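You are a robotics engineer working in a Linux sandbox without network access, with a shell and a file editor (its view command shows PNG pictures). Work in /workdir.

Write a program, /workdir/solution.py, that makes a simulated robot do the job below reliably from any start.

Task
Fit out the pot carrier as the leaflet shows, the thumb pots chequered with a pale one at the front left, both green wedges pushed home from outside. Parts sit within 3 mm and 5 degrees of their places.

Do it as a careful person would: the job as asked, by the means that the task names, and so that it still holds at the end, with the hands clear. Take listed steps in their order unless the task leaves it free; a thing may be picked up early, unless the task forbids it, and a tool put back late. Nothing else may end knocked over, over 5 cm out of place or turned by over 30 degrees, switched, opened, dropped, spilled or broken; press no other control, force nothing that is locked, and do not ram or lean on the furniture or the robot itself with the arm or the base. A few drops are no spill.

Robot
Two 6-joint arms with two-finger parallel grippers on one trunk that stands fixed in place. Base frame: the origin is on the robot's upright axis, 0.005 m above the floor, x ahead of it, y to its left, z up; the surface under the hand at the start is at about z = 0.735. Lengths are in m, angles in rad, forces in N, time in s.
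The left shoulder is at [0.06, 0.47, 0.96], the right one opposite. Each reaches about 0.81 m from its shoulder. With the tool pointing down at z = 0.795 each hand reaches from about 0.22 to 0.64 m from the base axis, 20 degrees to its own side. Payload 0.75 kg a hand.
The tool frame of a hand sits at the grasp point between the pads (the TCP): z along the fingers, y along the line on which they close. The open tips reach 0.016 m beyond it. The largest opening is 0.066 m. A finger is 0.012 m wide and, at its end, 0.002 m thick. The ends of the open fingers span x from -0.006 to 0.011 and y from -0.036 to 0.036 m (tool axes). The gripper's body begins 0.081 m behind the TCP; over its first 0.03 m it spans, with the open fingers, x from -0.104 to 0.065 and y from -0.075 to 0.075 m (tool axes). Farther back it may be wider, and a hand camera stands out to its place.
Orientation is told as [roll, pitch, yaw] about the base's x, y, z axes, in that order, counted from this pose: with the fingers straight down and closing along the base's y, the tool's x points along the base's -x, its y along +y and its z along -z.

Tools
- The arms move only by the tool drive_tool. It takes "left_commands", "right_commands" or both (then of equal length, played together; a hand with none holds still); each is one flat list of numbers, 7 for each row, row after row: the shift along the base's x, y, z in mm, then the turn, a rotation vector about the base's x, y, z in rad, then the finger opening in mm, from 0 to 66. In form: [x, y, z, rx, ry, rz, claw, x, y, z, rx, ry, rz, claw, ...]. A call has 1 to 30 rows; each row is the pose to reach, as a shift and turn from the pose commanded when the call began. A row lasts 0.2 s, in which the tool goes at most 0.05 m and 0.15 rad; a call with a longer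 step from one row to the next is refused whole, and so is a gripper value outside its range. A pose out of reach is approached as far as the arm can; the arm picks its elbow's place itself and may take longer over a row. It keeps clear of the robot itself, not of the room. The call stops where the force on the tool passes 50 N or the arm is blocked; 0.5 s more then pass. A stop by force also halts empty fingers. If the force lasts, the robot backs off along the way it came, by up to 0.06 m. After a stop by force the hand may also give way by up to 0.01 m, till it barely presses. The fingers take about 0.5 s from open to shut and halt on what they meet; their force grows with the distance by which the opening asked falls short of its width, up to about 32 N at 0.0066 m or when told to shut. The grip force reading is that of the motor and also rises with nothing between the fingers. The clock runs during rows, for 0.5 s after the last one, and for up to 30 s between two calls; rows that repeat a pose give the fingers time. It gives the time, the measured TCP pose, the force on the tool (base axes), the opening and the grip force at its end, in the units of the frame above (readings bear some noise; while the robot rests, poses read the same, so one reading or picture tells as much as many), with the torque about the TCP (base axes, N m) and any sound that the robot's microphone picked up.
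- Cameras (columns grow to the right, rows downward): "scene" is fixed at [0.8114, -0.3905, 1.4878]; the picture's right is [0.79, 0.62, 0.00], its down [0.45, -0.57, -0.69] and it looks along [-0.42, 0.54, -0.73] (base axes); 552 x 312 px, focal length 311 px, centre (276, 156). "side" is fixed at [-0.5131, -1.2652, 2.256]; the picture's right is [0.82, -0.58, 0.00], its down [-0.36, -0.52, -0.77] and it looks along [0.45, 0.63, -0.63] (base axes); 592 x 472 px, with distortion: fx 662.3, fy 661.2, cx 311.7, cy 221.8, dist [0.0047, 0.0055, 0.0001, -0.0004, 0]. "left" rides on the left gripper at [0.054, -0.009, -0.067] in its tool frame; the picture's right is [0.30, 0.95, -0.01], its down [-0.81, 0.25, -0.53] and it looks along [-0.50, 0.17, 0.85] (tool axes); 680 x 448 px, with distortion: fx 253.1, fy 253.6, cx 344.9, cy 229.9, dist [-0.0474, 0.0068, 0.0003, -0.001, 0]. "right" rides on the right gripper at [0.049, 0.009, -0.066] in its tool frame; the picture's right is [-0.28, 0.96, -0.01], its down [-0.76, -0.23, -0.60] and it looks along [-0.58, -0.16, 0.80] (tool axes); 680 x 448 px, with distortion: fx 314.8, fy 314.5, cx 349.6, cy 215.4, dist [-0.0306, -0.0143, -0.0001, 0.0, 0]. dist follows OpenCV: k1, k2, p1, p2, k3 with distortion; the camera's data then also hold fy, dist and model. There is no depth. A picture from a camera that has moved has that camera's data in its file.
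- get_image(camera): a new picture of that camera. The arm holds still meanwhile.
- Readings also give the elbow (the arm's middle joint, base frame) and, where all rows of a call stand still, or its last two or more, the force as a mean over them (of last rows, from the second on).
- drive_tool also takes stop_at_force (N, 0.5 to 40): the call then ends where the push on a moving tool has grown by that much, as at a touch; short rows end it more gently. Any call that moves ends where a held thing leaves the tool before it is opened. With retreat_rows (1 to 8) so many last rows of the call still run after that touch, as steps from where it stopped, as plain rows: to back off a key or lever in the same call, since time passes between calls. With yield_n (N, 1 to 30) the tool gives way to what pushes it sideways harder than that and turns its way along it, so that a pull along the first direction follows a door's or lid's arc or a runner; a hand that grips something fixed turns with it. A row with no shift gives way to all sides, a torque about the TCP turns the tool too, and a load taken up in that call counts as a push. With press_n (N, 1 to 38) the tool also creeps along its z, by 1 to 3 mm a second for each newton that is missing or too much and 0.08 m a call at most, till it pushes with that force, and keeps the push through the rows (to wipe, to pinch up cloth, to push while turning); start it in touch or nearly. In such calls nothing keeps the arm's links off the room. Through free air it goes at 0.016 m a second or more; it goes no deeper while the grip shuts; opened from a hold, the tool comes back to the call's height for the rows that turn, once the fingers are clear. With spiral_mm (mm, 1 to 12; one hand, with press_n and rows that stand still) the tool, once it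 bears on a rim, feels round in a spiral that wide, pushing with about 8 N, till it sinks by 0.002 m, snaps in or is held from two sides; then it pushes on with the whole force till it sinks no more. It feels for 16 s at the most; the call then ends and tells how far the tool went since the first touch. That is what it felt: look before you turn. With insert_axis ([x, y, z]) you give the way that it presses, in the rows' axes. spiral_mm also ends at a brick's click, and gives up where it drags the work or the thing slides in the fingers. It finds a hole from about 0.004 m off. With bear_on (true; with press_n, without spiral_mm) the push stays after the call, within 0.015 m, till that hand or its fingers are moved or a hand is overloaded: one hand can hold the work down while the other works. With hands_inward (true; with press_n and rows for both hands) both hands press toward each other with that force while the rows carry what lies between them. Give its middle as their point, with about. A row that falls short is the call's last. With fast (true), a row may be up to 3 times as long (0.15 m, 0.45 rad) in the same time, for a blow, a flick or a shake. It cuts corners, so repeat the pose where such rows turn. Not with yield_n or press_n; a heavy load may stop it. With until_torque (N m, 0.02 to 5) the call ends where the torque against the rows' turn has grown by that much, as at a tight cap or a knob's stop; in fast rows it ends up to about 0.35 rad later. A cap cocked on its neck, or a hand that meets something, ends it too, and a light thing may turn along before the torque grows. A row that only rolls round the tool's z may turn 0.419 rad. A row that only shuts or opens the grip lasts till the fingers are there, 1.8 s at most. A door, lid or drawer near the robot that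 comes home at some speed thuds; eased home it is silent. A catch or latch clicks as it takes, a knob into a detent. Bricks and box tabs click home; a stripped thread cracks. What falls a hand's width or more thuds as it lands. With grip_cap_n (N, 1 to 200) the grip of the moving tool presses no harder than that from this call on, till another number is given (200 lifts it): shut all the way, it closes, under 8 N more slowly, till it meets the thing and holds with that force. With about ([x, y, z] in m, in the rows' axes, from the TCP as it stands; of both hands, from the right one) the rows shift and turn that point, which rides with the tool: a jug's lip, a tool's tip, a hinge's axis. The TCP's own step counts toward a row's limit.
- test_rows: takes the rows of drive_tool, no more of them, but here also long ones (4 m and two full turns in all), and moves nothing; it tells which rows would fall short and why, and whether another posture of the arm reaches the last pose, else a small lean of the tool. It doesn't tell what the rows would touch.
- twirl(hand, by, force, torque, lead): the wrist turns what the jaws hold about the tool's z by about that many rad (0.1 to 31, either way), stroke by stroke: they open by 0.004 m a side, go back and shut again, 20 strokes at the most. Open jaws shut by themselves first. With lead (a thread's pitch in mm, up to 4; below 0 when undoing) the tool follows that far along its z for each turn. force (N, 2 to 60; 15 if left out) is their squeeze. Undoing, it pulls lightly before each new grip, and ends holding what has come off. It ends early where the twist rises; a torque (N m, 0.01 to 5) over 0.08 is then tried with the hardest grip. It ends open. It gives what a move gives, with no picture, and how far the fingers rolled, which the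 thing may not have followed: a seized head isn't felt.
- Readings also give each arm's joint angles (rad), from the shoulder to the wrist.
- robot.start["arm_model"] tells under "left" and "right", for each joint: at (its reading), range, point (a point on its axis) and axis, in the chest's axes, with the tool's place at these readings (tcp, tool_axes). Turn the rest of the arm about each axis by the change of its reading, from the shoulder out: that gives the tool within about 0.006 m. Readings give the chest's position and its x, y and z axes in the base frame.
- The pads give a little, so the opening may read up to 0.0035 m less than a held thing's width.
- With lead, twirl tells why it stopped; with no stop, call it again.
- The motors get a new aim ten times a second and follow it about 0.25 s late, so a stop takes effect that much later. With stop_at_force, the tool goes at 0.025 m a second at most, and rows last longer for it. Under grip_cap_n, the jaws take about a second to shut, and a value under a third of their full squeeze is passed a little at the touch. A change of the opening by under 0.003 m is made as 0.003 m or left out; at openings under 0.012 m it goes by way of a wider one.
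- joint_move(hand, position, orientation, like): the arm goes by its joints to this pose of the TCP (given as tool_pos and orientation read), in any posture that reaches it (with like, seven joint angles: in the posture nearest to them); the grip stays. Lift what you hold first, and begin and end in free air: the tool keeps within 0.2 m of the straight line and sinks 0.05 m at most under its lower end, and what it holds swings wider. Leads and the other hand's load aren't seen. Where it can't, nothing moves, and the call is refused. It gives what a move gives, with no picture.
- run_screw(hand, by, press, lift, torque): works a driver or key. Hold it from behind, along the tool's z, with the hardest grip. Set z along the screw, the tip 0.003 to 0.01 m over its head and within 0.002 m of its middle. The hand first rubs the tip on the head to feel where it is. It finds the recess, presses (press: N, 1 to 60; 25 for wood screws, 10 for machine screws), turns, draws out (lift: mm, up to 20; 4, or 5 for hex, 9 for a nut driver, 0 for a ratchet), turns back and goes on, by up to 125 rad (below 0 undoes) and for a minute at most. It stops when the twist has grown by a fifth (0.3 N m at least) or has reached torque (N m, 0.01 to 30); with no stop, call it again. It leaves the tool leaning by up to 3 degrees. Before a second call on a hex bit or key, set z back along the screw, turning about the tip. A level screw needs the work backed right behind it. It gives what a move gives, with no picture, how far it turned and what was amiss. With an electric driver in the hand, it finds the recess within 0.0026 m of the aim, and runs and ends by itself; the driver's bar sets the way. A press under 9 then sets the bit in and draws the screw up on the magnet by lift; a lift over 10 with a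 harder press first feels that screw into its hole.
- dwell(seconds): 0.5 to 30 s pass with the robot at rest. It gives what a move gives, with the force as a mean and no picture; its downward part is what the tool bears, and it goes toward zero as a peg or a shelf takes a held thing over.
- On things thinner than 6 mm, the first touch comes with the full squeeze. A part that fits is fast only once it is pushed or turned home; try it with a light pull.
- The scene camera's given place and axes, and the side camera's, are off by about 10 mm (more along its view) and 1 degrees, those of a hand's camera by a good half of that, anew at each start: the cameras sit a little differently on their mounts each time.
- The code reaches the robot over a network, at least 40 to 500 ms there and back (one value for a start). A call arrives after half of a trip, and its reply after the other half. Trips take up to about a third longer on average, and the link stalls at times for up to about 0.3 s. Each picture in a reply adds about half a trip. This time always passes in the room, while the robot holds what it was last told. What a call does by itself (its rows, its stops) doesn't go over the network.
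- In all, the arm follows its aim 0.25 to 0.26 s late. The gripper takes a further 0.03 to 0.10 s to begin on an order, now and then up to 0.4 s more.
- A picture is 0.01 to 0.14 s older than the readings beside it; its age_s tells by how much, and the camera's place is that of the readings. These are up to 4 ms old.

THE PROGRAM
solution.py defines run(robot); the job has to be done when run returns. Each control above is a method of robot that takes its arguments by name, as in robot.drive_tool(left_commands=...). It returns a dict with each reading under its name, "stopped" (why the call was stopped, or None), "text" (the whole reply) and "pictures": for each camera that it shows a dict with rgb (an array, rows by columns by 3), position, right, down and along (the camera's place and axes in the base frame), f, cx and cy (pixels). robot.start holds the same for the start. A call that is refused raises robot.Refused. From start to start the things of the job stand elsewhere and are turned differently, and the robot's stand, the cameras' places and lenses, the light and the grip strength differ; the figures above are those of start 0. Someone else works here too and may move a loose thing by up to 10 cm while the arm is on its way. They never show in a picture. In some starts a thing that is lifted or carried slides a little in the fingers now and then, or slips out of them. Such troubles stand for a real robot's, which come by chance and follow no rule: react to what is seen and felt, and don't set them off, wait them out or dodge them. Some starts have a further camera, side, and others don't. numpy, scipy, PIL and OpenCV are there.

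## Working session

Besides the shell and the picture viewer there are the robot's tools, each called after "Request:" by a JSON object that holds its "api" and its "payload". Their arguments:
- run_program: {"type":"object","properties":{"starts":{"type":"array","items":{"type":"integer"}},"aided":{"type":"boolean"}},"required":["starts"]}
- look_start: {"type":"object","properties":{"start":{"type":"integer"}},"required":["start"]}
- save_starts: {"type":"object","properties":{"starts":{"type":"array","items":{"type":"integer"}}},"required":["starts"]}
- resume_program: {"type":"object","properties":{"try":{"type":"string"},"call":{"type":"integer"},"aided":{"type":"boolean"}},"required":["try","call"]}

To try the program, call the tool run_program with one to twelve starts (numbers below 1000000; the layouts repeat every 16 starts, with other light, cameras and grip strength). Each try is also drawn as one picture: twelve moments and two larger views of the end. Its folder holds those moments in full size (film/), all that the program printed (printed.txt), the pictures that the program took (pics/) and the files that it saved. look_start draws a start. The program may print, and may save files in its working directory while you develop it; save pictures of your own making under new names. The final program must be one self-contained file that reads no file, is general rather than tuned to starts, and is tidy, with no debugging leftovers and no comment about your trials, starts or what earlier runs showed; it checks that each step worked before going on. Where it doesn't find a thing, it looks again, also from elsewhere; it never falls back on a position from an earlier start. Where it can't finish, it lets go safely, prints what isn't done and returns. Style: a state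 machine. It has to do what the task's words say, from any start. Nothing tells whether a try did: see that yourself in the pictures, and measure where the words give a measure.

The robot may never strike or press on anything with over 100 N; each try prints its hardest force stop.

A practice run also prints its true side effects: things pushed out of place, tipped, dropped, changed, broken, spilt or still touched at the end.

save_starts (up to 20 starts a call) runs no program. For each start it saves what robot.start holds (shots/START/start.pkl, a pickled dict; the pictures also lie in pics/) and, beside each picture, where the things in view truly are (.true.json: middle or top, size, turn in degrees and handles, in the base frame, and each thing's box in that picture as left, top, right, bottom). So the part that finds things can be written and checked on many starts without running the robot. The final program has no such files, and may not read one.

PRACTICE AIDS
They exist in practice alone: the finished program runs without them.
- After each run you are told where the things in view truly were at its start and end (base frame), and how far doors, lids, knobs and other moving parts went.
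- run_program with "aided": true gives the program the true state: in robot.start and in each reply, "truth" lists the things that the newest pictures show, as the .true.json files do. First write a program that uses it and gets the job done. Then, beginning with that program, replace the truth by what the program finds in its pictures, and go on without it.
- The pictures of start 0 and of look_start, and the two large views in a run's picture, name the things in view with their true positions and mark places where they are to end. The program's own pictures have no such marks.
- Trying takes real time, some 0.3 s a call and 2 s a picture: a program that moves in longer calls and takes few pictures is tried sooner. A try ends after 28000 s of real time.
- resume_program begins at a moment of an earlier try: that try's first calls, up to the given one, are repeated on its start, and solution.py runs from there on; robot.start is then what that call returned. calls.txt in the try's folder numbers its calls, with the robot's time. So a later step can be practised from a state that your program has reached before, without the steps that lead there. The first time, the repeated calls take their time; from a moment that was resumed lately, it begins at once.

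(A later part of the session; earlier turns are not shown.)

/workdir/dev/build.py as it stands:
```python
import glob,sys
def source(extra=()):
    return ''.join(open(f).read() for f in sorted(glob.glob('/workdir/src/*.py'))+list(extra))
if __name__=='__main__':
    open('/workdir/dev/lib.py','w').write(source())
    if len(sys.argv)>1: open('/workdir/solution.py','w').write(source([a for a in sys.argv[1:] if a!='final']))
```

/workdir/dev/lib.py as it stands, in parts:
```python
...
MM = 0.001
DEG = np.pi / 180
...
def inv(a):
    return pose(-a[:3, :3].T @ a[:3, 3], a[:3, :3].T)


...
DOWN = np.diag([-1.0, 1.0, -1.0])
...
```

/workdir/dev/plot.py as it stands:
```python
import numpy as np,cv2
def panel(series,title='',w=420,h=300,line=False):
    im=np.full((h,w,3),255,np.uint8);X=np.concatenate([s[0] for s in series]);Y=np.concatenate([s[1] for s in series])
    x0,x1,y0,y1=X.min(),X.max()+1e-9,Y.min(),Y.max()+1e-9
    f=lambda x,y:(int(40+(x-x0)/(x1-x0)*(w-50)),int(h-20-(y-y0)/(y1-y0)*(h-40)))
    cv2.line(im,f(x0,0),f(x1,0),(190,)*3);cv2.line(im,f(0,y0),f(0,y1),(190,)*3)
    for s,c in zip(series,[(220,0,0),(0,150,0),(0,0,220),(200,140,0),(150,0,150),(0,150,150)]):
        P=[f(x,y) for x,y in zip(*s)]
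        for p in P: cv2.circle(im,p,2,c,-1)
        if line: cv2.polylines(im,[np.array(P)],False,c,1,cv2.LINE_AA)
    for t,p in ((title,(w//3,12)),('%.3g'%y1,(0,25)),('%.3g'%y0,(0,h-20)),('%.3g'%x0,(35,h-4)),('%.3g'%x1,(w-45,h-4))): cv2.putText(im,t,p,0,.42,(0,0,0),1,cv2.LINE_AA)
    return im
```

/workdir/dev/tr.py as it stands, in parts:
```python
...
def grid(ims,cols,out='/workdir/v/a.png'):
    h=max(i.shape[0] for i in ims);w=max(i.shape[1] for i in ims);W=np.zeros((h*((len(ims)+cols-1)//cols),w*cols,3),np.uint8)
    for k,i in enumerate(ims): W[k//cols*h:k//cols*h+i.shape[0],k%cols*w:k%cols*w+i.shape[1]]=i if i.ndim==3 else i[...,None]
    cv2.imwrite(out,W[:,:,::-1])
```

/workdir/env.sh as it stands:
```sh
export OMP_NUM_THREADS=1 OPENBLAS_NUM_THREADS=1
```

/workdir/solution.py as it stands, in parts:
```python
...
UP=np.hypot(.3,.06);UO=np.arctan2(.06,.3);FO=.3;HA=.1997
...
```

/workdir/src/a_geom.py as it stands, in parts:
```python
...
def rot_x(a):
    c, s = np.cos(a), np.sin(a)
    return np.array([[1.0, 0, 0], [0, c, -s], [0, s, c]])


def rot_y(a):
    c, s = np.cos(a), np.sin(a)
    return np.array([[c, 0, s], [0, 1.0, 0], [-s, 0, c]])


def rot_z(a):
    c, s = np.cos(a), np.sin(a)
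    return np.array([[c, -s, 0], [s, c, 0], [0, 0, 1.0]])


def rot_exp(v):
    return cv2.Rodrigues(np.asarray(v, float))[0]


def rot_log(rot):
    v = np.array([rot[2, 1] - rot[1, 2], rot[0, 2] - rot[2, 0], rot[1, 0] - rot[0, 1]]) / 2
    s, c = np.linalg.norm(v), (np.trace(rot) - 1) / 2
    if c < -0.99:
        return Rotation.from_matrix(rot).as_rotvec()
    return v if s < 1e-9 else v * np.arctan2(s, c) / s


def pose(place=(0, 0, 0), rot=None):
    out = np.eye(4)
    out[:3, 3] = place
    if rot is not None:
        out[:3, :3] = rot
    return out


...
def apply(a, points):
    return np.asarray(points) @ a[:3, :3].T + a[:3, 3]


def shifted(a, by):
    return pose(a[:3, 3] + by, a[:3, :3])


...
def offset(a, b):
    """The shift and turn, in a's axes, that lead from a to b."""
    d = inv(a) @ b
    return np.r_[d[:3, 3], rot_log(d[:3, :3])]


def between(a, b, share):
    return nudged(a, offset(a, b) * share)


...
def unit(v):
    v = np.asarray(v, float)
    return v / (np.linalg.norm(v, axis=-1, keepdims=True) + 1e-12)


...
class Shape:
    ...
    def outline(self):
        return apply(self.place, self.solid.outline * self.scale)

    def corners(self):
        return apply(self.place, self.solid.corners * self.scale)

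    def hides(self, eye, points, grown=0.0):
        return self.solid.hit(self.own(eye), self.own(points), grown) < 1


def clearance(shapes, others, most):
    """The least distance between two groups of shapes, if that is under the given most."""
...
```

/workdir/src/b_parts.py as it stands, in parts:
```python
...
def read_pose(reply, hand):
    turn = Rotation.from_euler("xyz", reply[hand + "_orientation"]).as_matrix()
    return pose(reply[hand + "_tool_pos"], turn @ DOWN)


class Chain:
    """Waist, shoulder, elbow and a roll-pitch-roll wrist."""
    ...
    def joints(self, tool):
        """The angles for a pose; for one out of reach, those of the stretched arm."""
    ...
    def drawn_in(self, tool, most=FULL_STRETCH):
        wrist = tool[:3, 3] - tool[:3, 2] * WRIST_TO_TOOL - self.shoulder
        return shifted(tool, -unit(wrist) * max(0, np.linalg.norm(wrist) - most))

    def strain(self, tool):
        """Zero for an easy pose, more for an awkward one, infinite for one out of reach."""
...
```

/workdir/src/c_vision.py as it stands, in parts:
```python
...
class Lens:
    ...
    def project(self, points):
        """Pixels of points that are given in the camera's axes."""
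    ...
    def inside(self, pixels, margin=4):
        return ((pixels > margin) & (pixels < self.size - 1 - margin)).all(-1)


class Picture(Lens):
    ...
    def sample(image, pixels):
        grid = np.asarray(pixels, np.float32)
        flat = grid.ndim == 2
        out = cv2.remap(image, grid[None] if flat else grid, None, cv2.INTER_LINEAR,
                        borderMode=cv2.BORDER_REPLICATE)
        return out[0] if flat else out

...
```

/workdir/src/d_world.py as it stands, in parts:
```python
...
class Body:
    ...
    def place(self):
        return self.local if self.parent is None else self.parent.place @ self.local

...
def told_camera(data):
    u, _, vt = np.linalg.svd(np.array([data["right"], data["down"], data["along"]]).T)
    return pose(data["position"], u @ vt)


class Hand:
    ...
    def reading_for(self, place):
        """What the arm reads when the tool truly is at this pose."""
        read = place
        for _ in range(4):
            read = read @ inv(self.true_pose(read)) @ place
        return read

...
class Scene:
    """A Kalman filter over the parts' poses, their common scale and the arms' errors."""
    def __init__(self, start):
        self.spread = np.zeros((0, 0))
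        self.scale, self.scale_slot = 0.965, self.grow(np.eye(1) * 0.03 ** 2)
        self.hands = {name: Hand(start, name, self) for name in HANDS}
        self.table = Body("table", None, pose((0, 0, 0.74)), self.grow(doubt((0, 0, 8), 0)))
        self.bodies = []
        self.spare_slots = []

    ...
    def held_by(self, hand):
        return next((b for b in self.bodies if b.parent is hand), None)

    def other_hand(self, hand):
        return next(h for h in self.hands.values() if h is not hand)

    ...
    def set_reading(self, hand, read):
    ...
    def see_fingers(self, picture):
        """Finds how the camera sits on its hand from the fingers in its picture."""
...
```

```bash
cd /workdir && . env.sh && cat > src/e_space.py <<'E'


# ---------------------------------------------------------------- free space and viewpoints

class Ground:
    """How high something may stand on each spot, judging by where bare table was seen."""

    CELL, CORNER = 0.01, np.array([0.0, -0.6])
    LEVELS = (0.23, 0.17, 0.12, 0.08, 0.05, 0.025, 0.0)

    def __init__(self):
        self.spots = np.stack(np.mgrid[:100, :150], -1) * self.CELL + self.CORNER
        own_room = (self.spots[..., 0] < 0.27) & (np.abs(self.spots[..., 1]) < 0.6)
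        self.height = np.where(own_room, 0.06, 0.26)

    def take_in(self, picture, table_z):
        bare = cv2.erode(picture.table, np.ones((3, 3)))
        for level in self.LEVELS:
            points = np.dstack([self.spots, np.full(self.height.shape, table_z + level)])
            pixels = picture.pixels(points)
            near = np.linalg.norm(points - picture.camera[:3, 3], axis=2) < 0.7
            free = near & picture.inside(pixels) & (picture.sample(bare, pixels) > 0.7)
            self.height[free] = np.minimum(self.height[free], level)

    def at(self, points):
        cells = np.round((points[..., :2] - self.CORNER) / self.CELL).astype(int)
        cells = np.clip(cells, 0, np.array(self.height.shape) - 1)
        return self.height[cells[..., 0], cells[..., 1]]

    def risk(self, shape, table_z):
        """The share of a shape that lies where something unseen may stand."""
        points = shape.outline()
        return np.mean(points[:, 2] - table_z < self.at(points))


def room_for(scene, shapes, others, most):
    """How far these shapes stay from the others and from the table."""
    lowest = min(shape.corners()[:, 2].min() for shape in shapes)
    return clearance(shapes, others, min(most, lowest - scene.table_z))


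def cheapest(options, further_cost):
    """The best of (cost, option) pairs, where the rest of the cost is slow to work out."""
    best, least = None, np.inf
    for cost, option in sorted(options, key=lambda pair: pair[0]):
        if cost >= least:
            break
        cost += further_cost(option)
        if cost < least:
            best, least = option, cost
    return least, best


SIGHT_LINE = 20 * DEG


def viewpoint(scene, hand, points, distance, slant, but=(), keep_off=(), unlike=(), floor=0.0):
    """A tool pose from which the hand's camera sees the points, from a new side if it can."""
    middle, mount = points.mean(0), hand.camera.local
    bearing = np.arctan2(*(middle - hand.chain.shoulder)[1::-1])
    options = []
    for turn, tip, roll, far in itertools.product(np.arange(-100, 101, 20), np.arange(0, 71, 14),
                                                  (-25, 0, 25), (1, 1.3, 1.7)):
        rot = (rot_z(bearing + turn * DEG) @ rot_x(roll * DEG)
               @ rot_y(SIGHT_LINE - tip * DEG) @ DOWN)
        sight = rot @ rot_y(-SIGHT_LINE)[:, 2]
        tool = pose(middle - sight * distance * far - rot @ mount[:3, 3], rot)
        cost = hand.chain.strain(tool)
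        if cost < np.inf and tool[2, 3] > scene.table_z + floor:
            cost += ((np.arccos(-sight[2]) / DEG - slant) / 25) ** 2 + abs(roll) / 80
            cost += 4 * (far - 1) + 0.2 * np.linalg.norm(hand.chain.joints(tool) - hand.q)
            cost += sum(2.5 * np.exp(-(np.linalg.norm(sight - unit(middle - eye)) / 0.45) ** 2)
                        for eye in unlike)
            options.append((cost, tool))
    things, screens = scene.shapes(), scene.shapes(but)
    arm = scene.other_hand(hand).shapes() + list(keep_off)

    def further_cost(tool):
        shapes, camera = hand.chain.shapes(tool, hand.gap), tool @ mount
        if room_for(scene, shapes, things, 0.03) < 0.03 or clearance(shapes, arm, 0.045) < 0.045:
            return np.inf
        hidden = ~hand.lens.inside(hand.lens.project(apply(inv(camera), points)), 12)
        for shape in shapes[:2] + screens + arm:
            hidden |= shape.hides(camera[:3, 3], points)
        return 10 * hidden.mean() + 30 * scene.ground.risk(shapes[2], scene.table_z)

    return cheapest(options, further_cost)[1]
E
sed -i 's/^        self.bodies = \[\]$/        self.ground = Ground()\n        self.bodies = []/' src/d_world.py
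cat > src/f_arms.py <<'E'


# ---------------------------------------------------------------- moving the arms

OPEN = 0.066


class Trouble(Exception):
    """A step didn't work out."""


class Arm:
    """Drives one hand. Poses are true ones, unless they are called readings or aims."""

    def __init__(self, robot, scene, hand):
        self.robot, self.scene, self.hand, self.chain = robot, scene, hand, hand.chain
        self.aim, self.claw = hand.read, OPEN
        self.rest = pose(self.chain.shoulder + (0.24, 0, 0.08), DOWN)

    def send(self, aims, **options):
        """Plays the aims row by row; False if the arm was stopped."""
        for first in range(0, len(aims), 30):
            batch = aims[first:first + 30]
            rows = [[*(aim[:3, 3] - self.aim[:3, 3]) / MM,
                     *rot_log(aim[:3, :3] @ self.aim[:3, :3].T), self.claw / MM] for aim in batch]
            options[self.hand.name + "_commands"] = np.ravel(rows).tolist()
            reply = self.robot.drive_tool(**options)
            for name, hand in self.scene.hands.items():
                hand.gap = reply[name + "_finger_gap"]
                self.scene.set_reading(hand, read_pose(reply, name))
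            self.aim = self.hand.read if reply["stopped"] else batch[-1]
            if reply["stopped"]:
                return False
        return True

    def rows_through(self, aims):
        """The aims, with more put between them where a step is too long for one row."""
        rows = []
        for a, b in zip([self.aim] + aims, aims):
            way = offset(a, b)
            count = int(max(np.linalg.norm(way[:3]) / 0.048, np.linalg.norm(way[3:]) / 0.145)) + 1
            rows += [between(a, b, (k + 1) / count) for k in range(count)]
        return rows

    def follow(self, readings, **options):
        return self.send(self.rows_through([self.chain.drawn_in(r) for r in readings]), **options)

    def shapes(self, tool):
        held = self.scene.held_by(self.hand)
        load = [self.scene.shape(held, tool @ held.local)] if held else []
        return self.chain.shapes(tool, max(self.hand.gap, self.claw)) + load

    def _way_to(self, goal):
        """Readings along the lowest way that is free: up, across by the joints, and down."""
        scene, hand, chain = self.scene, self.hand, self.chain
        things, arm = scene.shapes([scene.held_by(hand)]), scene.other_hand(hand).shapes()
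        ends = [hand.place, goal]

        def room(tool):
            shapes = self.shapes(tool)
            return min(room_for(scene, shapes, things, 0.03), clearance(shapes, arm, 0.045) / 1.5)

        def wanted(tool):
            ways = [np.linalg.norm((tool - end)[:2, 3]) + 0.1 * np.linalg.norm(offset(tool, end)[3:])
                    for end in ends]
            return min(0.028, *(0.7 * r - 0.002 + 0.3 * way for r, way in zip(rooms, ways)))

        rooms = [room(end) for end in ends]
        for height in min(goal[2, 3], hand.place[2, 3]) + np.arange(0, 0.36, 0.03):
            tops = [shifted(end, UP * max(0, height - end[2, 3])) for end in ends]
            a, b = (chain.joints(chain.drawn_in(hand.reading_for(top), 0.595)) for top in tops)
            count = int(np.abs((b - a) * (2, 2, 2, 1, 1, 1)).max() / 0.12) + 1
            way = (self.line(ends[0], tops[0], 0.03)
                   + [chain.tool(q) for q in np.linspace(a, b, count + 1)[1:]]
                   + self.line(tops[1], ends[1], 0.03))
            if all(room(tool) >= wanted(tool) for tool in map(hand.true_pose, way)):
                return way
        return None

    def line(self, start, goal, step):
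        way = offset(start, goal)
        count = int(np.ceil((np.linalg.norm(way[:3]) + 0.15 * np.linalg.norm(way[3:])) / step - 1e-6))
        return [self.chain.drawn_in(self.hand.reading_for(between(start, goal, (k + 1) / count)))
                for k in range(count)]

    def travel(self, goal):
        """Goes through free air; False if no way is free."""
        way = self._way_to(goal)
        if way and not self.follow(way + way[-1:]):
            raise Trouble(f"the {self.hand.name} arm was stopped on its way")
        return bool(way)

    def snap(self):
        name = self.hand.name
        return self.scene.take_in(self.hand, self.robot.get_image(camera=name)["pictures"][name])
E
cat > dev/rec.py <<'E'


# ---- dev recorder
import pickle as _pk, time as _tm, traceback as _tb
np.set_printoptions(suppress=True, linewidth=200)
class _Rec:
    def __init__(s, robot):
        s.r = robot; s.start = robot.start; s.Refused = robot.Refused; s.f = open('log.pkl', 'wb'); s.n = 0; s.wall = 0
        s.put('start', {}, robot.start)
    def put(s, name, kw, r):
        e = {k: v for k, v in r.items() if k != 'pictures'}
        e['pictures'] = {c: {k: v for k, v in p.items() if k != 'rgb'} for c, p in r.get('pictures', {}).items()}
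        e.update(call=name, kw=kw, n=s.n); _pk.dump(e, s.f); s.f.flush()
    def __getattr__(s, name):
        def f(**kw):
            t = _tm.time(); s.n += 1; r = getattr(s.r, name)(**kw); s.wall += _tm.time() - t; s.put(name, kw, r); return r
        return f
_run = run
def run(robot):
    global REC
    REC = _Rec(robot); t = _tm.time()
    try: _run(REC)
    except Exception: print(_tb.format_exc()[-1500:])
    print('calls', REC.n, 'wall %.0f robot %.0f cpu %.0f' % (_tm.time() - t, REC.wall, _tm.process_time()))
E
cat > dev/x_survey.py <<'E'

def run(robot):
    scene=Scene(robot.start);A={n:Arm(robot,scene,h) for n,h in scene.hands.items()}
    for n,h in scene.hands.items():
        p=scene.take_in(h,robot.start['pictures'][n]);scene.see_fingers(p);h.table_hue=p.table_hue;scene.ground.take_in(p,scene.table_z)
    def survey(a,spots):
        eyes=[]
        for x,y in spots:
            pts=np.array([(x+i*.07,y+j*.1,scene.table_z+.02) for i in(-1,0,1) for j in(-1,0,1)])
            T=viewpoint(scene,a.hand,pts,.33,25,floor=.23,unlike=[pts.mean(0)+e for e in eyes[-2:]])
            if T is None or not a.travel(T): print('no view',x,y,T is None);continue
            p=a.snap();scene.ground.take_in(p,scene.table_z);eyes.append(p.camera[:3,3]-pts.mean(0))
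    L,R=A['left'],A['right']
    print(R.travel(R.rest))
    survey(L,[(.33,.18),(.5,.1),(.58,.25),(.7,.44),(.52,.48),(.33,.48)])
    L.travel(L.rest)
    survey(R,[(.33,-.1),(.55,-.1),(.5,.1),(.35,.1)])
    R.travel(R.rest)
    if FRICTION:
        for x,y,t in [(.36,.3,0),(.5,.2,0),(.56,.16,.5)]:
            L.travel(pose((x,y+.1,.96),rot_y(-t)@DOWN));R.travel(pose((x,-y,.9),rot_y(-t)@DOWN))
            q={a:a.chain.joints(a.aim) for a in (L,R)}
            for k in list(range(1,8))+list(range(6,-8,-1))+list(range(-6,8)):
                kw={}
                for a in (L,R):
                    aim=a.chain.tool(q[a]+k*np.array([.002,.004,.004,.002,.002,.003]))
                    kw[a.hand.name+'_commands']=[*((aim-a.aim)[:3,3]*1000),*rot_log(aim[:3,:3]@a.aim[:3,:3].T),66.];a.aim=aim
                r=robot.drive_tool(**kw)
            for n,h in scene.hands.items(): scene.set_reading(h,read_pose(r,n))
FRICTION=True
E
cat > dev/rp.py <<'E'
import pickle,glob,cv2,os
def load(run):
    d=glob.glob(f'/workdir/runs/{int(run):03d}_*')[0];f=open(d+'/log.pkl','rb');L=[]
    while True:
        try: L.append(pickle.load(f))
        except Exception: break
    fs=sorted(glob.glob(d+'/pics/*.png'),key=lambda f:int(os.path.basename(f).split('_')[0]))
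    L[0]['files']={c:f'{d}/pics/000_{c}.png' for c in L[0]['pictures']};fs=[f for f in fs if not os.path.basename(f).startswith('000_')]
    for e,f in zip([e for e in L if e['call']=='get_image'],fs): e['files']={e['kw']['camera']:f}
    L[0]['start']=int(d.split('start')[-1].split('_')[0]);L[0]['dir']=d
    return L
def full(e):
    return {**e,'pictures':{c:{**p,'rgb':cv2.imread(e['files'][c])[:,:,::-1].copy()} for c,p in e['pictures'].items()}}
E
python3 dev/build.py dev/x_survey.py dev/rec.py; cat > dev/dry.py <<'E'
# dry run with an ideal robot (no pictures rendered)
import sys,pickle,os;sys.path.insert(0,'/workdir');os.chdir('/tmp')
import solution as S,numpy as np
class Fake:
    Refused=RuntimeError
    def __init__(s,n):
        s.start=pickle.load(open(f'/workdir/shots/{n}/start.pkl','rb'));s.T={h:S.read_pose(s.start,h) for h in S.HANDS};s.m={h:S.inv(s.T[h])@S.told_camera(s.start['pictures'][h]) for h in S.HANDS}
    def drive_tool(s,**kw):
        r={'stopped':None,'text':''}
        for h in S.HANDS:
            if h+'_commands' in kw:
                w=np.array(kw[h+'_commands'][-7:]);s.T[h]=S.pose(s.T[h][:3,3]+w[:3]/1000,S.rot_exp(w[3:6])@s.T[h][:3,:3]);print(h[0],len(kw[h+'_commands'])//7,s.T[h][:3,3].round(2),end='; ')
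            r.update({h+'_tool_pos':s.T[h][:3,3],h+'_orientation':S.Rotation.from_matrix(s.T[h][:3,:3]@S.DOWN).as_euler('xyz'),h+'_finger_gap':.066})
        return r
    def get_image(s,camera):
        C=s.T[camera]@s.m[camera];return {'pictures':{camera:{**s.start['pictures'][camera],'position':C[:3,3],'right':C[:3,0],'down':C[:3,1],'along':C[:3,2]}}}
S.FRICTION=False
S.run(Fake(int(sys.argv[1])))
E
python3 dev/dry.py 0;python3 dev/dry.py 5
```

```text
r 18 [ 0.3  -0.47  1.04]; True
l 9 [0.24 0.2  1.  ]; l 17 [0.49 0.2  1.  ]; l 19 [0.5 0.2 1. ]; l 16 [0.57 0.44 0.98]; l 14 [0.54 0.57 1.  ]; l 10 [0.44 0.44 0.99]; l 15 [0.3  0.47 1.04]; r 20 [ 0.24 -0.13  1.  ]; r 27 [ 0.56 -0.23  0.98]; r 20 [ 0.38 -0.08  1.04]; r 14 [0.27 0.05 1.  ]; r 25 [ 0.3  -0.47  1.04]; calls 23 wall 1 robot 0 cpu 2
r 19 [ 0.3  -0.47  1.04]; True
l 9 [0.23 0.17 1.  ]; l 16 [0.5  0.23 0.98]; l 9 [0.49 0.3  1.  ]; l 10 [0.6  0.43 1.  ]; l 12 [0.49 0.38 1.  ]; l 9 [0.42 0.49 1.  ]; l 14 [0.3  0.47 1.04]; r 18 [ 0.27 -0.16  0.99]; r 17 [ 0.46 -0.11  0.99]; r 17 [ 0.45 -0.01  0.98]; r 10 [ 0.41 -0.01  0.98]; r 30 [ 0.36 -0.42  1.05]; r 7 [ 0.3  -0.47  1.04]; calls 24 wall 1 robot 0 cpu 2
```

Request:
{"api": "run_program", "payload": {"starts": [1,2,3]}}

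```text
start 1: the program ran to its end; ended at 152 s after 134 calls; force stops 0; side effects: none; picture: runs/006_start1/film.png
truly, at the start (base frame, m): pot carrier middle [0.541, 0.16, 0.811], turned -91.0 degrees; long divider middle [0.548, 0.395, 0.755], turned -5.0 degrees; black sign middle [0.389, 0.477, 0.767], turned -95.0 degrees; short divider middle [0.675, 0.356, 0.751], turned -8.0 degrees; short divider middle [0.759, 0.444, 0.751], turned 170.0 degrees; short divider middle [0.645, 0.495, 0.751], turned -77.0 degrees; pale thumb pot middle [0.542, -0.193, 0.769], turned -88.0 degrees; dark thumb pot middle [0.338, -0.078, 0.769], turned -103.0 degrees; dark thumb pot middle [0.472, -0.163, 0.769], turned -90.0 degrees; pale thumb pot middle [0.476, -0.069, 0.769], turned -109.0 degrees; pale thumb pot middle [0.528, -0.017, 0.769], turned -1.0 degrees; dark thumb pot middle [0.393, 0.0, 0.769], turned 68.0 degrees; dark thumb pot middle [0.591, -0.088, 0.769], turned -96.0 degrees; pale thumb pot middle [0.641, -0.003, 0.769], turned -86.0 degrees; carrier handle middle [0.429, 0.205, 0.742], turned -92.0 degrees; locking wedge middle [0.516, 0.352, 0.741], turned -83.0 degrees
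truly, at the end (base frame, m): pot carrier middle [0.541, 0.16, 0.811], turned -91.0 degrees; long divider middle [0.548, 0.395, 0.755], turned -5.0 degrees; black sign middle [0.389, 0.477, 0.767], turned -95.0 degrees; short divider middle [0.675, 0.356, 0.751], turned -8.0 degrees; short divider middle [0.759, 0.444, 0.751], turned 170.0 degrees; short divider middle [0.645, 0.495, 0.751], turned -77.0 degrees; pale thumb pot middle [0.542, -0.193, 0.769], turned -88.0 degrees; dark thumb pot middle [0.338, -0.078, 0.769], turned -103.0 degrees; dark thumb pot middle [0.472, -0.163, 0.769], turned -90.0 degrees; pale thumb pot middle [0.476, -0.069, 0.769], turned -109.0 degrees; pale thumb pot middle [0.528, -0.017, 0.769], turned -1.0 degrees; dark thumb pot middle [0.393, 0.0, 0.769], turned 68.0 degrees; dark thumb pot middle [0.591, -0.088, 0.769], turned -96.0 degrees; pale thumb pot middle [0.641, -0.003, 0.769], turned -86.0 degrees; carrier handle middle [0.429, 0.205, 0.742], turned -92.0 degrees; locking wedge middle [0.516, 0.352, 0.741], turned -83.0 degrees
True
calls 134 wall 81 robot 80 cpu 2

start 2: the program ran to its end; ended at 213 s after 135 calls; force stops 0; side effects: none; picture: runs/006_start2/film.png
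truly, at the start (base frame, m): pot carrier middle [0.471, 0.221, 0.825], turned -118.0 degrees; long divider middle [0.45, 0.425, 0.767], turned -7.0 degrees; black sign middle [0.294, 0.512, 0.78], turned -97.0 degrees; short divider middle [0.393, 0.476, 0.766], turned 176.0 degrees; short divider middle [0.615, 0.488, 0.763], turned -145.0 degrees; short divider middle [0.381, 0.587, 0.763], turned 114.0 degrees; pale thumb pot middle [0.554, -0.124, 0.782], turned -104.0 degrees; dark thumb pot middle [0.244, -0.094, 0.782], turned -140.0 degrees; dark thumb pot middle [0.347, -0.032, 0.782], turned -96.0 degrees; pale thumb pot middle [0.327, -0.11, 0.782], turned 168.0 degrees; pale thumb pot middle [0.409, -0.037, 0.782], turned -98.0 degrees; dark thumb pot middle [0.351, 0.036, 0.782], turned -110.0 degrees; dark thumb pot middle [0.246, 0.006, 0.782], turned -74.0 degrees; pale thumb pot middle [0.517, 0.051, 0.782], turned -83.0 degrees; carrier handle middle [0.325, 0.226, 0.754], turned -99.0 degrees; locking wedge middle [0.267, 0.285, 0.753], turned -94.0 degrees
truly, at the end (base frame, m): pot carrier middle [0.471, 0.221, 0.825], turned -118.0 degrees; long divider middle [0.45, 0.425, 0.767], turned -7.0 degrees; black sign middle [0.294, 0.512, 0.78], turned -97.0 degrees; short divider middle [0.393, 0.476, 0.766], turned 176.0 degrees; short divider middle [0.615, 0.488, 0.763], turned -145.0 degrees; short divider middle [0.381, 0.587, 0.763], turned 114.0 degrees; pale thumb pot middle [0.554, -0.124, 0.782], turned -104.0 degrees; dark thumb pot middle [0.244, -0.094, 0.782], turned -140.0 degrees; dark thumb pot middle [0.347, -0.032, 0.782], turned -96.0 degrees; pale thumb pot middle [0.327, -0.11, 0.782], turned 168.0 degrees; pale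 thumb pot middle [0.409, -0.037, 0.782], turned -98.0 degrees; dark thumb pot middle [0.351, 0.036, 0.782], turned -110.0 degrees; dark thumb pot middle [0.246, 0.006, 0.782], turned -74.0 degrees; pale thumb pot middle [0.517, 0.051, 0.782], turned -83.0 degrees; carrier handle middle [0.325, 0.226, 0.754], turned -99.0 degrees; locking wedge middle [0.267, 0.285, 0.753], turned -94.0 degrees
True
calls 135 wall 110 robot 109 cpu 3

start 3: the program ran to its end; ended at 165 s after 136 calls; force stops 0; side effects: none; picture: runs/006_start3/film.png
truly, at the start (base frame, m): pot carrier middle [0.5, 0.206, 0.815], turned 77.0 degrees; long divider middle [0.456, 0.4, 0.756], turned -7.0 degrees; black sign middle [0.3, 0.487, 0.769], turned -97.0 degrees; short divider middle [0.461, 0.445, 0.756], turned -7.0 degrees; short divider middle [0.532, 0.526, 0.752], turned -95.0 degrees; short divider middle [0.348, 0.59, 0.752], turned 60.0 degrees; pale thumb pot middle [0.278, -0.003, 0.771], turned -102.0 degrees; dark thumb pot middle [0.242, -0.129, 0.771], turned -70.0 degrees; dark thumb pot middle [0.354, -0.117, 0.771], turned 132.0 degrees; pale thumb pot middle [0.52, -0.094, 0.771], turned -116.0 degrees; pale thumb pot middle [0.416, 0.02, 0.771], turned -85.0 degrees; dark thumb pot middle [0.438, -0.108, 0.771], turned -112.0 degrees; dark thumb pot middle [0.354, -0.018, 0.771], turned -102.0 degrees; pale thumb pot middle [0.515, -0.178, 0.771], turned -109.0 degrees; carrier handle middle [0.356, 0.206, 0.743], turned -107.0 degrees; locking wedge middle [0.289, 0.331, 0.741], turned -84.0 degrees
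truly, at the end (base frame, m): pot carrier middle [0.5, 0.206, 0.815], turned 77.0 degrees; long divider middle [0.456, 0.4, 0.756], turned -7.0 degrees; black sign middle [0.3, 0.487, 0.769], turned -97.0 degrees; short divider middle [0.461, 0.445, 0.756], turned -7.0 degrees; short divider middle [0.532, 0.526, 0.752], turned -95.0 degrees; short divider middle [0.348, 0.59, 0.752], turned 60.0 degrees; pale thumb pot middle [0.278, -0.003, 0.771], turned -102.0 degrees; dark thumb pot middle [0.242, -0.129, 0.771], turned -70.0 degrees; dark thumb pot middle [0.354, -0.117, 0.771], turned 132.0 degrees; pale thumb pot middle [0.52, -0.094, 0.771], turned -116.0 degrees; pale thumb pot middle [0.416, 0.02, 0.771], turned -85.0 degrees; dark thumb pot middle [0.438, -0.108, 0.771], turned -112.0 degrees; dark thumb pot middle [0.354, -0.018, 0.771], turned -102.0 degrees; pale thumb pot middle [0.515, -0.178, 0.771], turned -109.0 degrees; carrier handle middle [0.356, 0.206, 0.743], turned -107.0 degrees; locking wedge middle [0.289, 0.331, 0.741], turned -84.0 degrees
True
calls 136 wall 90 robot 88 cpu 3
```

```bash
cd /workdir && . env.sh && ls -la --time-style=full-iso runs/006_start*/log.pkl runs/006_start*/pics/000_left.png | cut -c30-; sed -i "s|^def load(run):|def load(run,start=''):|; s|runs/{int(run):03d}_\*|runs/{int(run):03d}_start{start if start!=\"\" else \"*\"}|" dev/rp.py && cat > dev/t_fric.py <<'E'
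from tr import *
from plot import panel
import rp
ims=[]
for s,h in ((1,'left'),(1,'right'),(2,'left'),(3,'left'),(3,'right')):
    L=rp.load(6,s);C=Chain(L[0],h);aim=read_pose(L[0],h);D=[]
    for e in L[1:]:
        if h+'_commands' in e['kw']:
            w=np.array(e['kw'][h+'_commands'][-7:]);aim=pose(aim[:3,3]+w[:3]/1000,rot_exp(w[3:6])@aim[:3,:3])
            if len(e['kw'])==2: D.append((C.joints(aim),C.joints(read_pose(e,h))))
    D=np.array(D).reshape(3,-1,2,6)*1000
    ims+=[panel([(d[:,0,j]-d[13,0,j],d[:,0,j]-d[:,1,j]) for d in D],f'{s}{h[0]} q{j+1} lag vs cmd',290,210,True) for j in range(6)]
    print(D[:,13,0].round())
grid(ims,6)
E
python3 dev/t_fric.py | head -3
```

```text
32 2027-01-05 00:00:46.026879174 +0000 runs/006_start1/log.pkl
00 1970-01-01 00:00:00.000000000 +0000 runs/006_start1/pics/000_left.png
98 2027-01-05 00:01:14.926248861 +0000 runs/006_start2/log.pkl
04 1970-01-01 00:00:00.000000000 +0000 runs/006_start2/pics/000_left.png
71 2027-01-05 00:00:54.759775573 +0000 runs/006_start3/log.pkl
42 1970-01-01 00:00:00.000000000 +0000 runs/006_start3/pics/000_left.png
[[-229. -110. 2038.    0. 1213. -229.]
 [-369.  415. 1326.   -0. 1401. -369.]
 [-479.  378. 1467.  294.  867. -621.]]
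```

View /workdir/v/a.png

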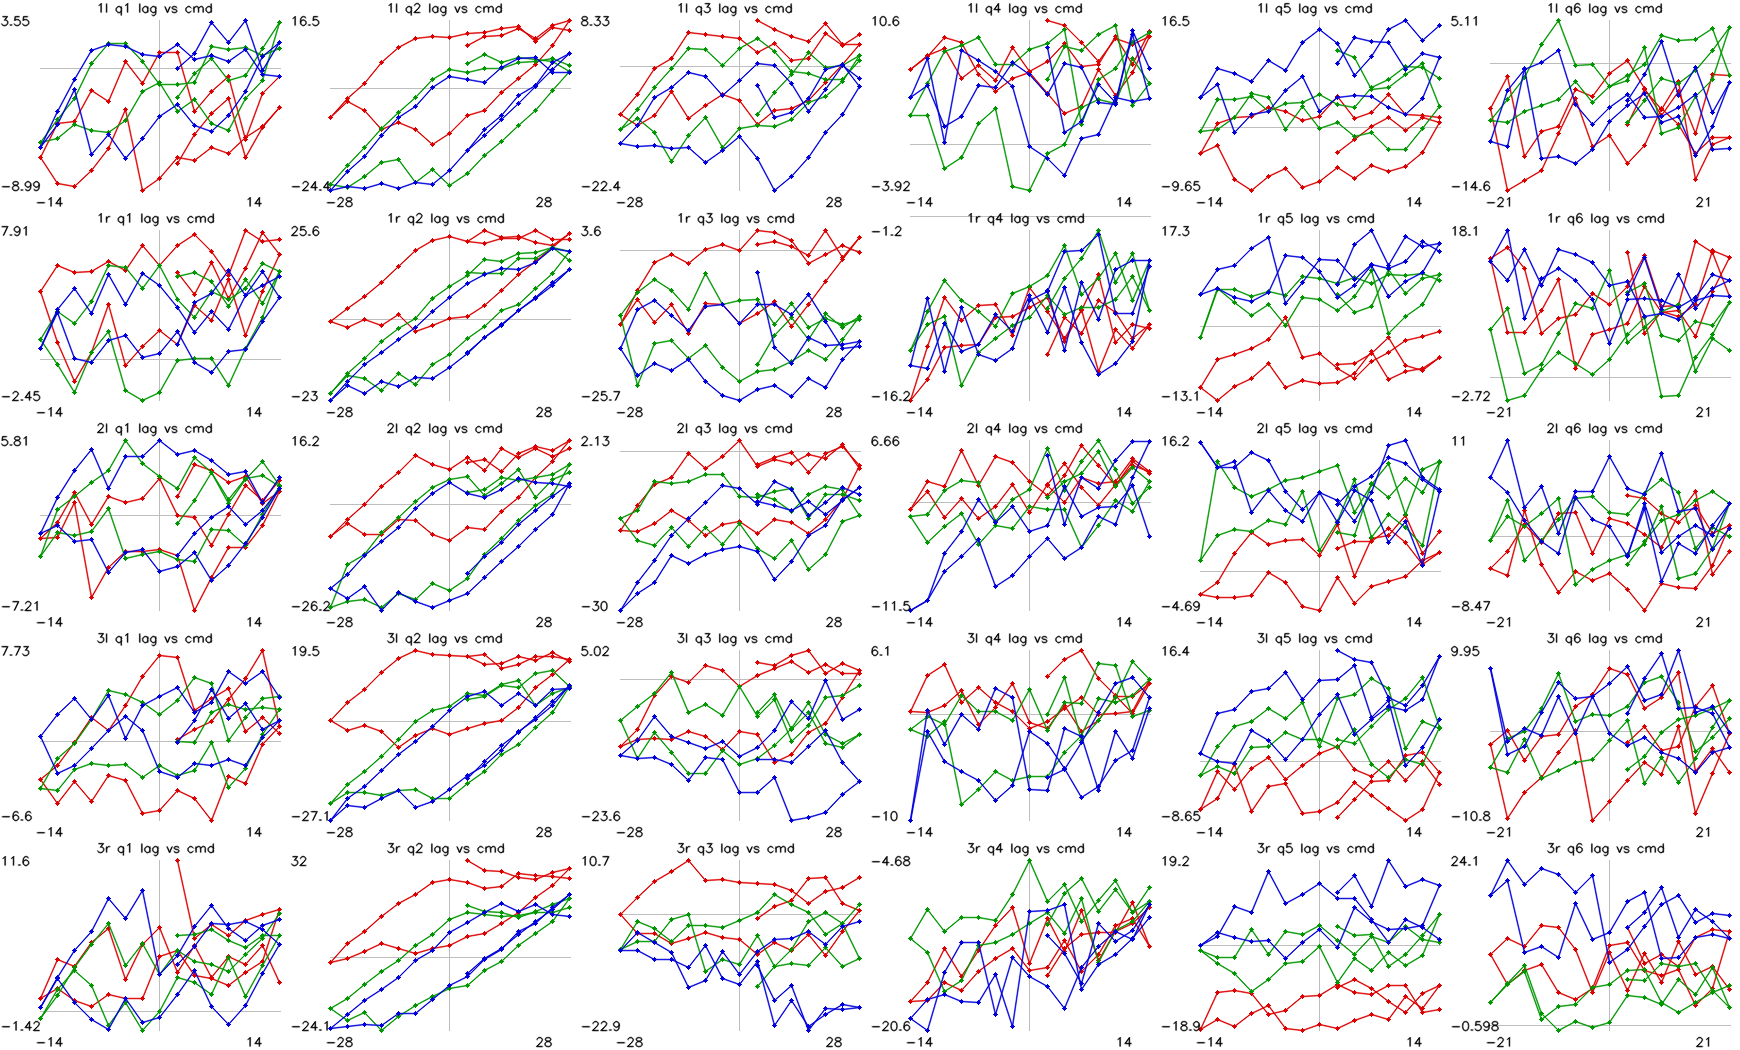

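```bash
cd /workdir && . env.sh && python3 - <<'E'
s=open('src/f_arms.py').read()
s=s.replace('''        self.aim, self.claw = hand.read, OPEN
''','''        self.aim, self.claw, self.lag = hand.read, OPEN, np.zeros(6)
''')
a=s.index('    def follow(');b=s.index('    def shapes(')
s=s[:a]+'''    def play(self, q):
        """How far each joint's aim must lead it before friction lets it move."""
        reach = np.hypot(*(self.chain.tool(q)[:2, 3] - self.chain.shoulder[:2]))
        return np.array([2.5, 2 + 31 * reach, 5, 1.5, 2.5, 2.5]) / 1000

    def follow(self, readings, touching=False, **options):
        """Goes through the readings, with each joint's aim led by its play and its lag."""
        path = np.array([self.hand.q] + [self.chain.joints(r) for r in readings])
        steps = np.diff(path, axis=0)
        pushes = np.clip(np.r_[steps[:1], steps] / 0.002, -1, 1)
        aims = [self.chain.drawn_in(self.chain.tool(q + self.lag + self.play(q) * push), 0.603)
                for q, push in zip(path, pushes)]
        if not self.send(self.rows_through(aims), **options):
            return False
        if not touching:
            gain = 0.8 if np.abs(steps).sum() > 0.3 else 0.4
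            self.lag = np.clip(self.lag + gain * (path[-1] - self.hand.q), -0.06, 0.06)
        return True

    def glide(self, goal, step=0.012, **options):
        """Goes straight to a pose."""
        return self.follow(self.line(self.hand.place, goal, step) or [self.hand.read], **options)

'''+s[b:]
s=s.replace("self.follow(way + way[-1:])","self.follow(way)")
open('src/f_arms.py','w').write(s)
s=open('dev/x_survey.py').read()
a=s.index('    if FRICTION:')
s=s[:a]+'''    if FRICTION:
        out=[];rng=np.random.default_rng(int(robot.start['left_tool_pos'][0]*1e4))
        for k in range(5):
            x,y=rng.uniform(.4,.55),rng.uniform(.12,.3);G=pose((x,y,.975),rot_z(rng.uniform(-1.5,1))@DOWN);G[:3,:3]=rot_z(-.5)@rot_y(-rng.uniform(.15,.5))@rot_z(.5)@G[:3,:3]
            if L.chain.strain(shifted(G,UP*.02))>9: continue
            def rec(tag,z): out.append((k,tag,(L.hand.place-shifted(G,UP*z))[:3,3]*1000,rot_log(L.hand.place[:3,:3]@G[:3,:3].T)*1000,L.hand.q[0],(L.hand.q-L.chain.joints(L.hand.reading_for(shifted(G,UP*z))))*1000))
            L.travel(shifted(G,UP*.02));rec('travel',.02)
            for rep in range(2):
                for tag,z in [('d8',.008),('d2',.002),('s1',.002),('s2',.002),('s3',.002),('in',-.003),('deep',-.025),('up5',-.02),('up20',-.005),('up45',.02)]:
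                    L.glide(shifted(G,UP*z));rec(tag,z)
        _pk.dump(out,open('servo.pkl','wb'))
FRICTION=True
'''
open('dev/x_survey.py','w').write(s)
E
python3 dev/build.py dev/x_survey.py dev/rec.py; sed -i 's/FRICTION=False/FRICTION=True/' dev/dry.py; python3 dev/dry.py 4 | tail -c 300
```

```text
97]; l 2 [0.54 0.19 0.96]; l 5 [0.54 0.19 1.01]; l 4 [0.54 0.19 0.97]; l 3 [0.54 0.19 0.99]; l 3 [0.54 0.19 0.97]; l 3 [0.54 0.19 0.99]; l 3 [0.54 0.19 0.97]; l 2 [0.54 0.19 0.98]; l 5 [0.54 0.19 0.94]; l 3 [0.54 0.19 0.97]; l 2 [0.54 0.19 0.96]; l 5 [0.54 0.19 1.01]; calls 128 wall 2 robot 0 cpu 3
```

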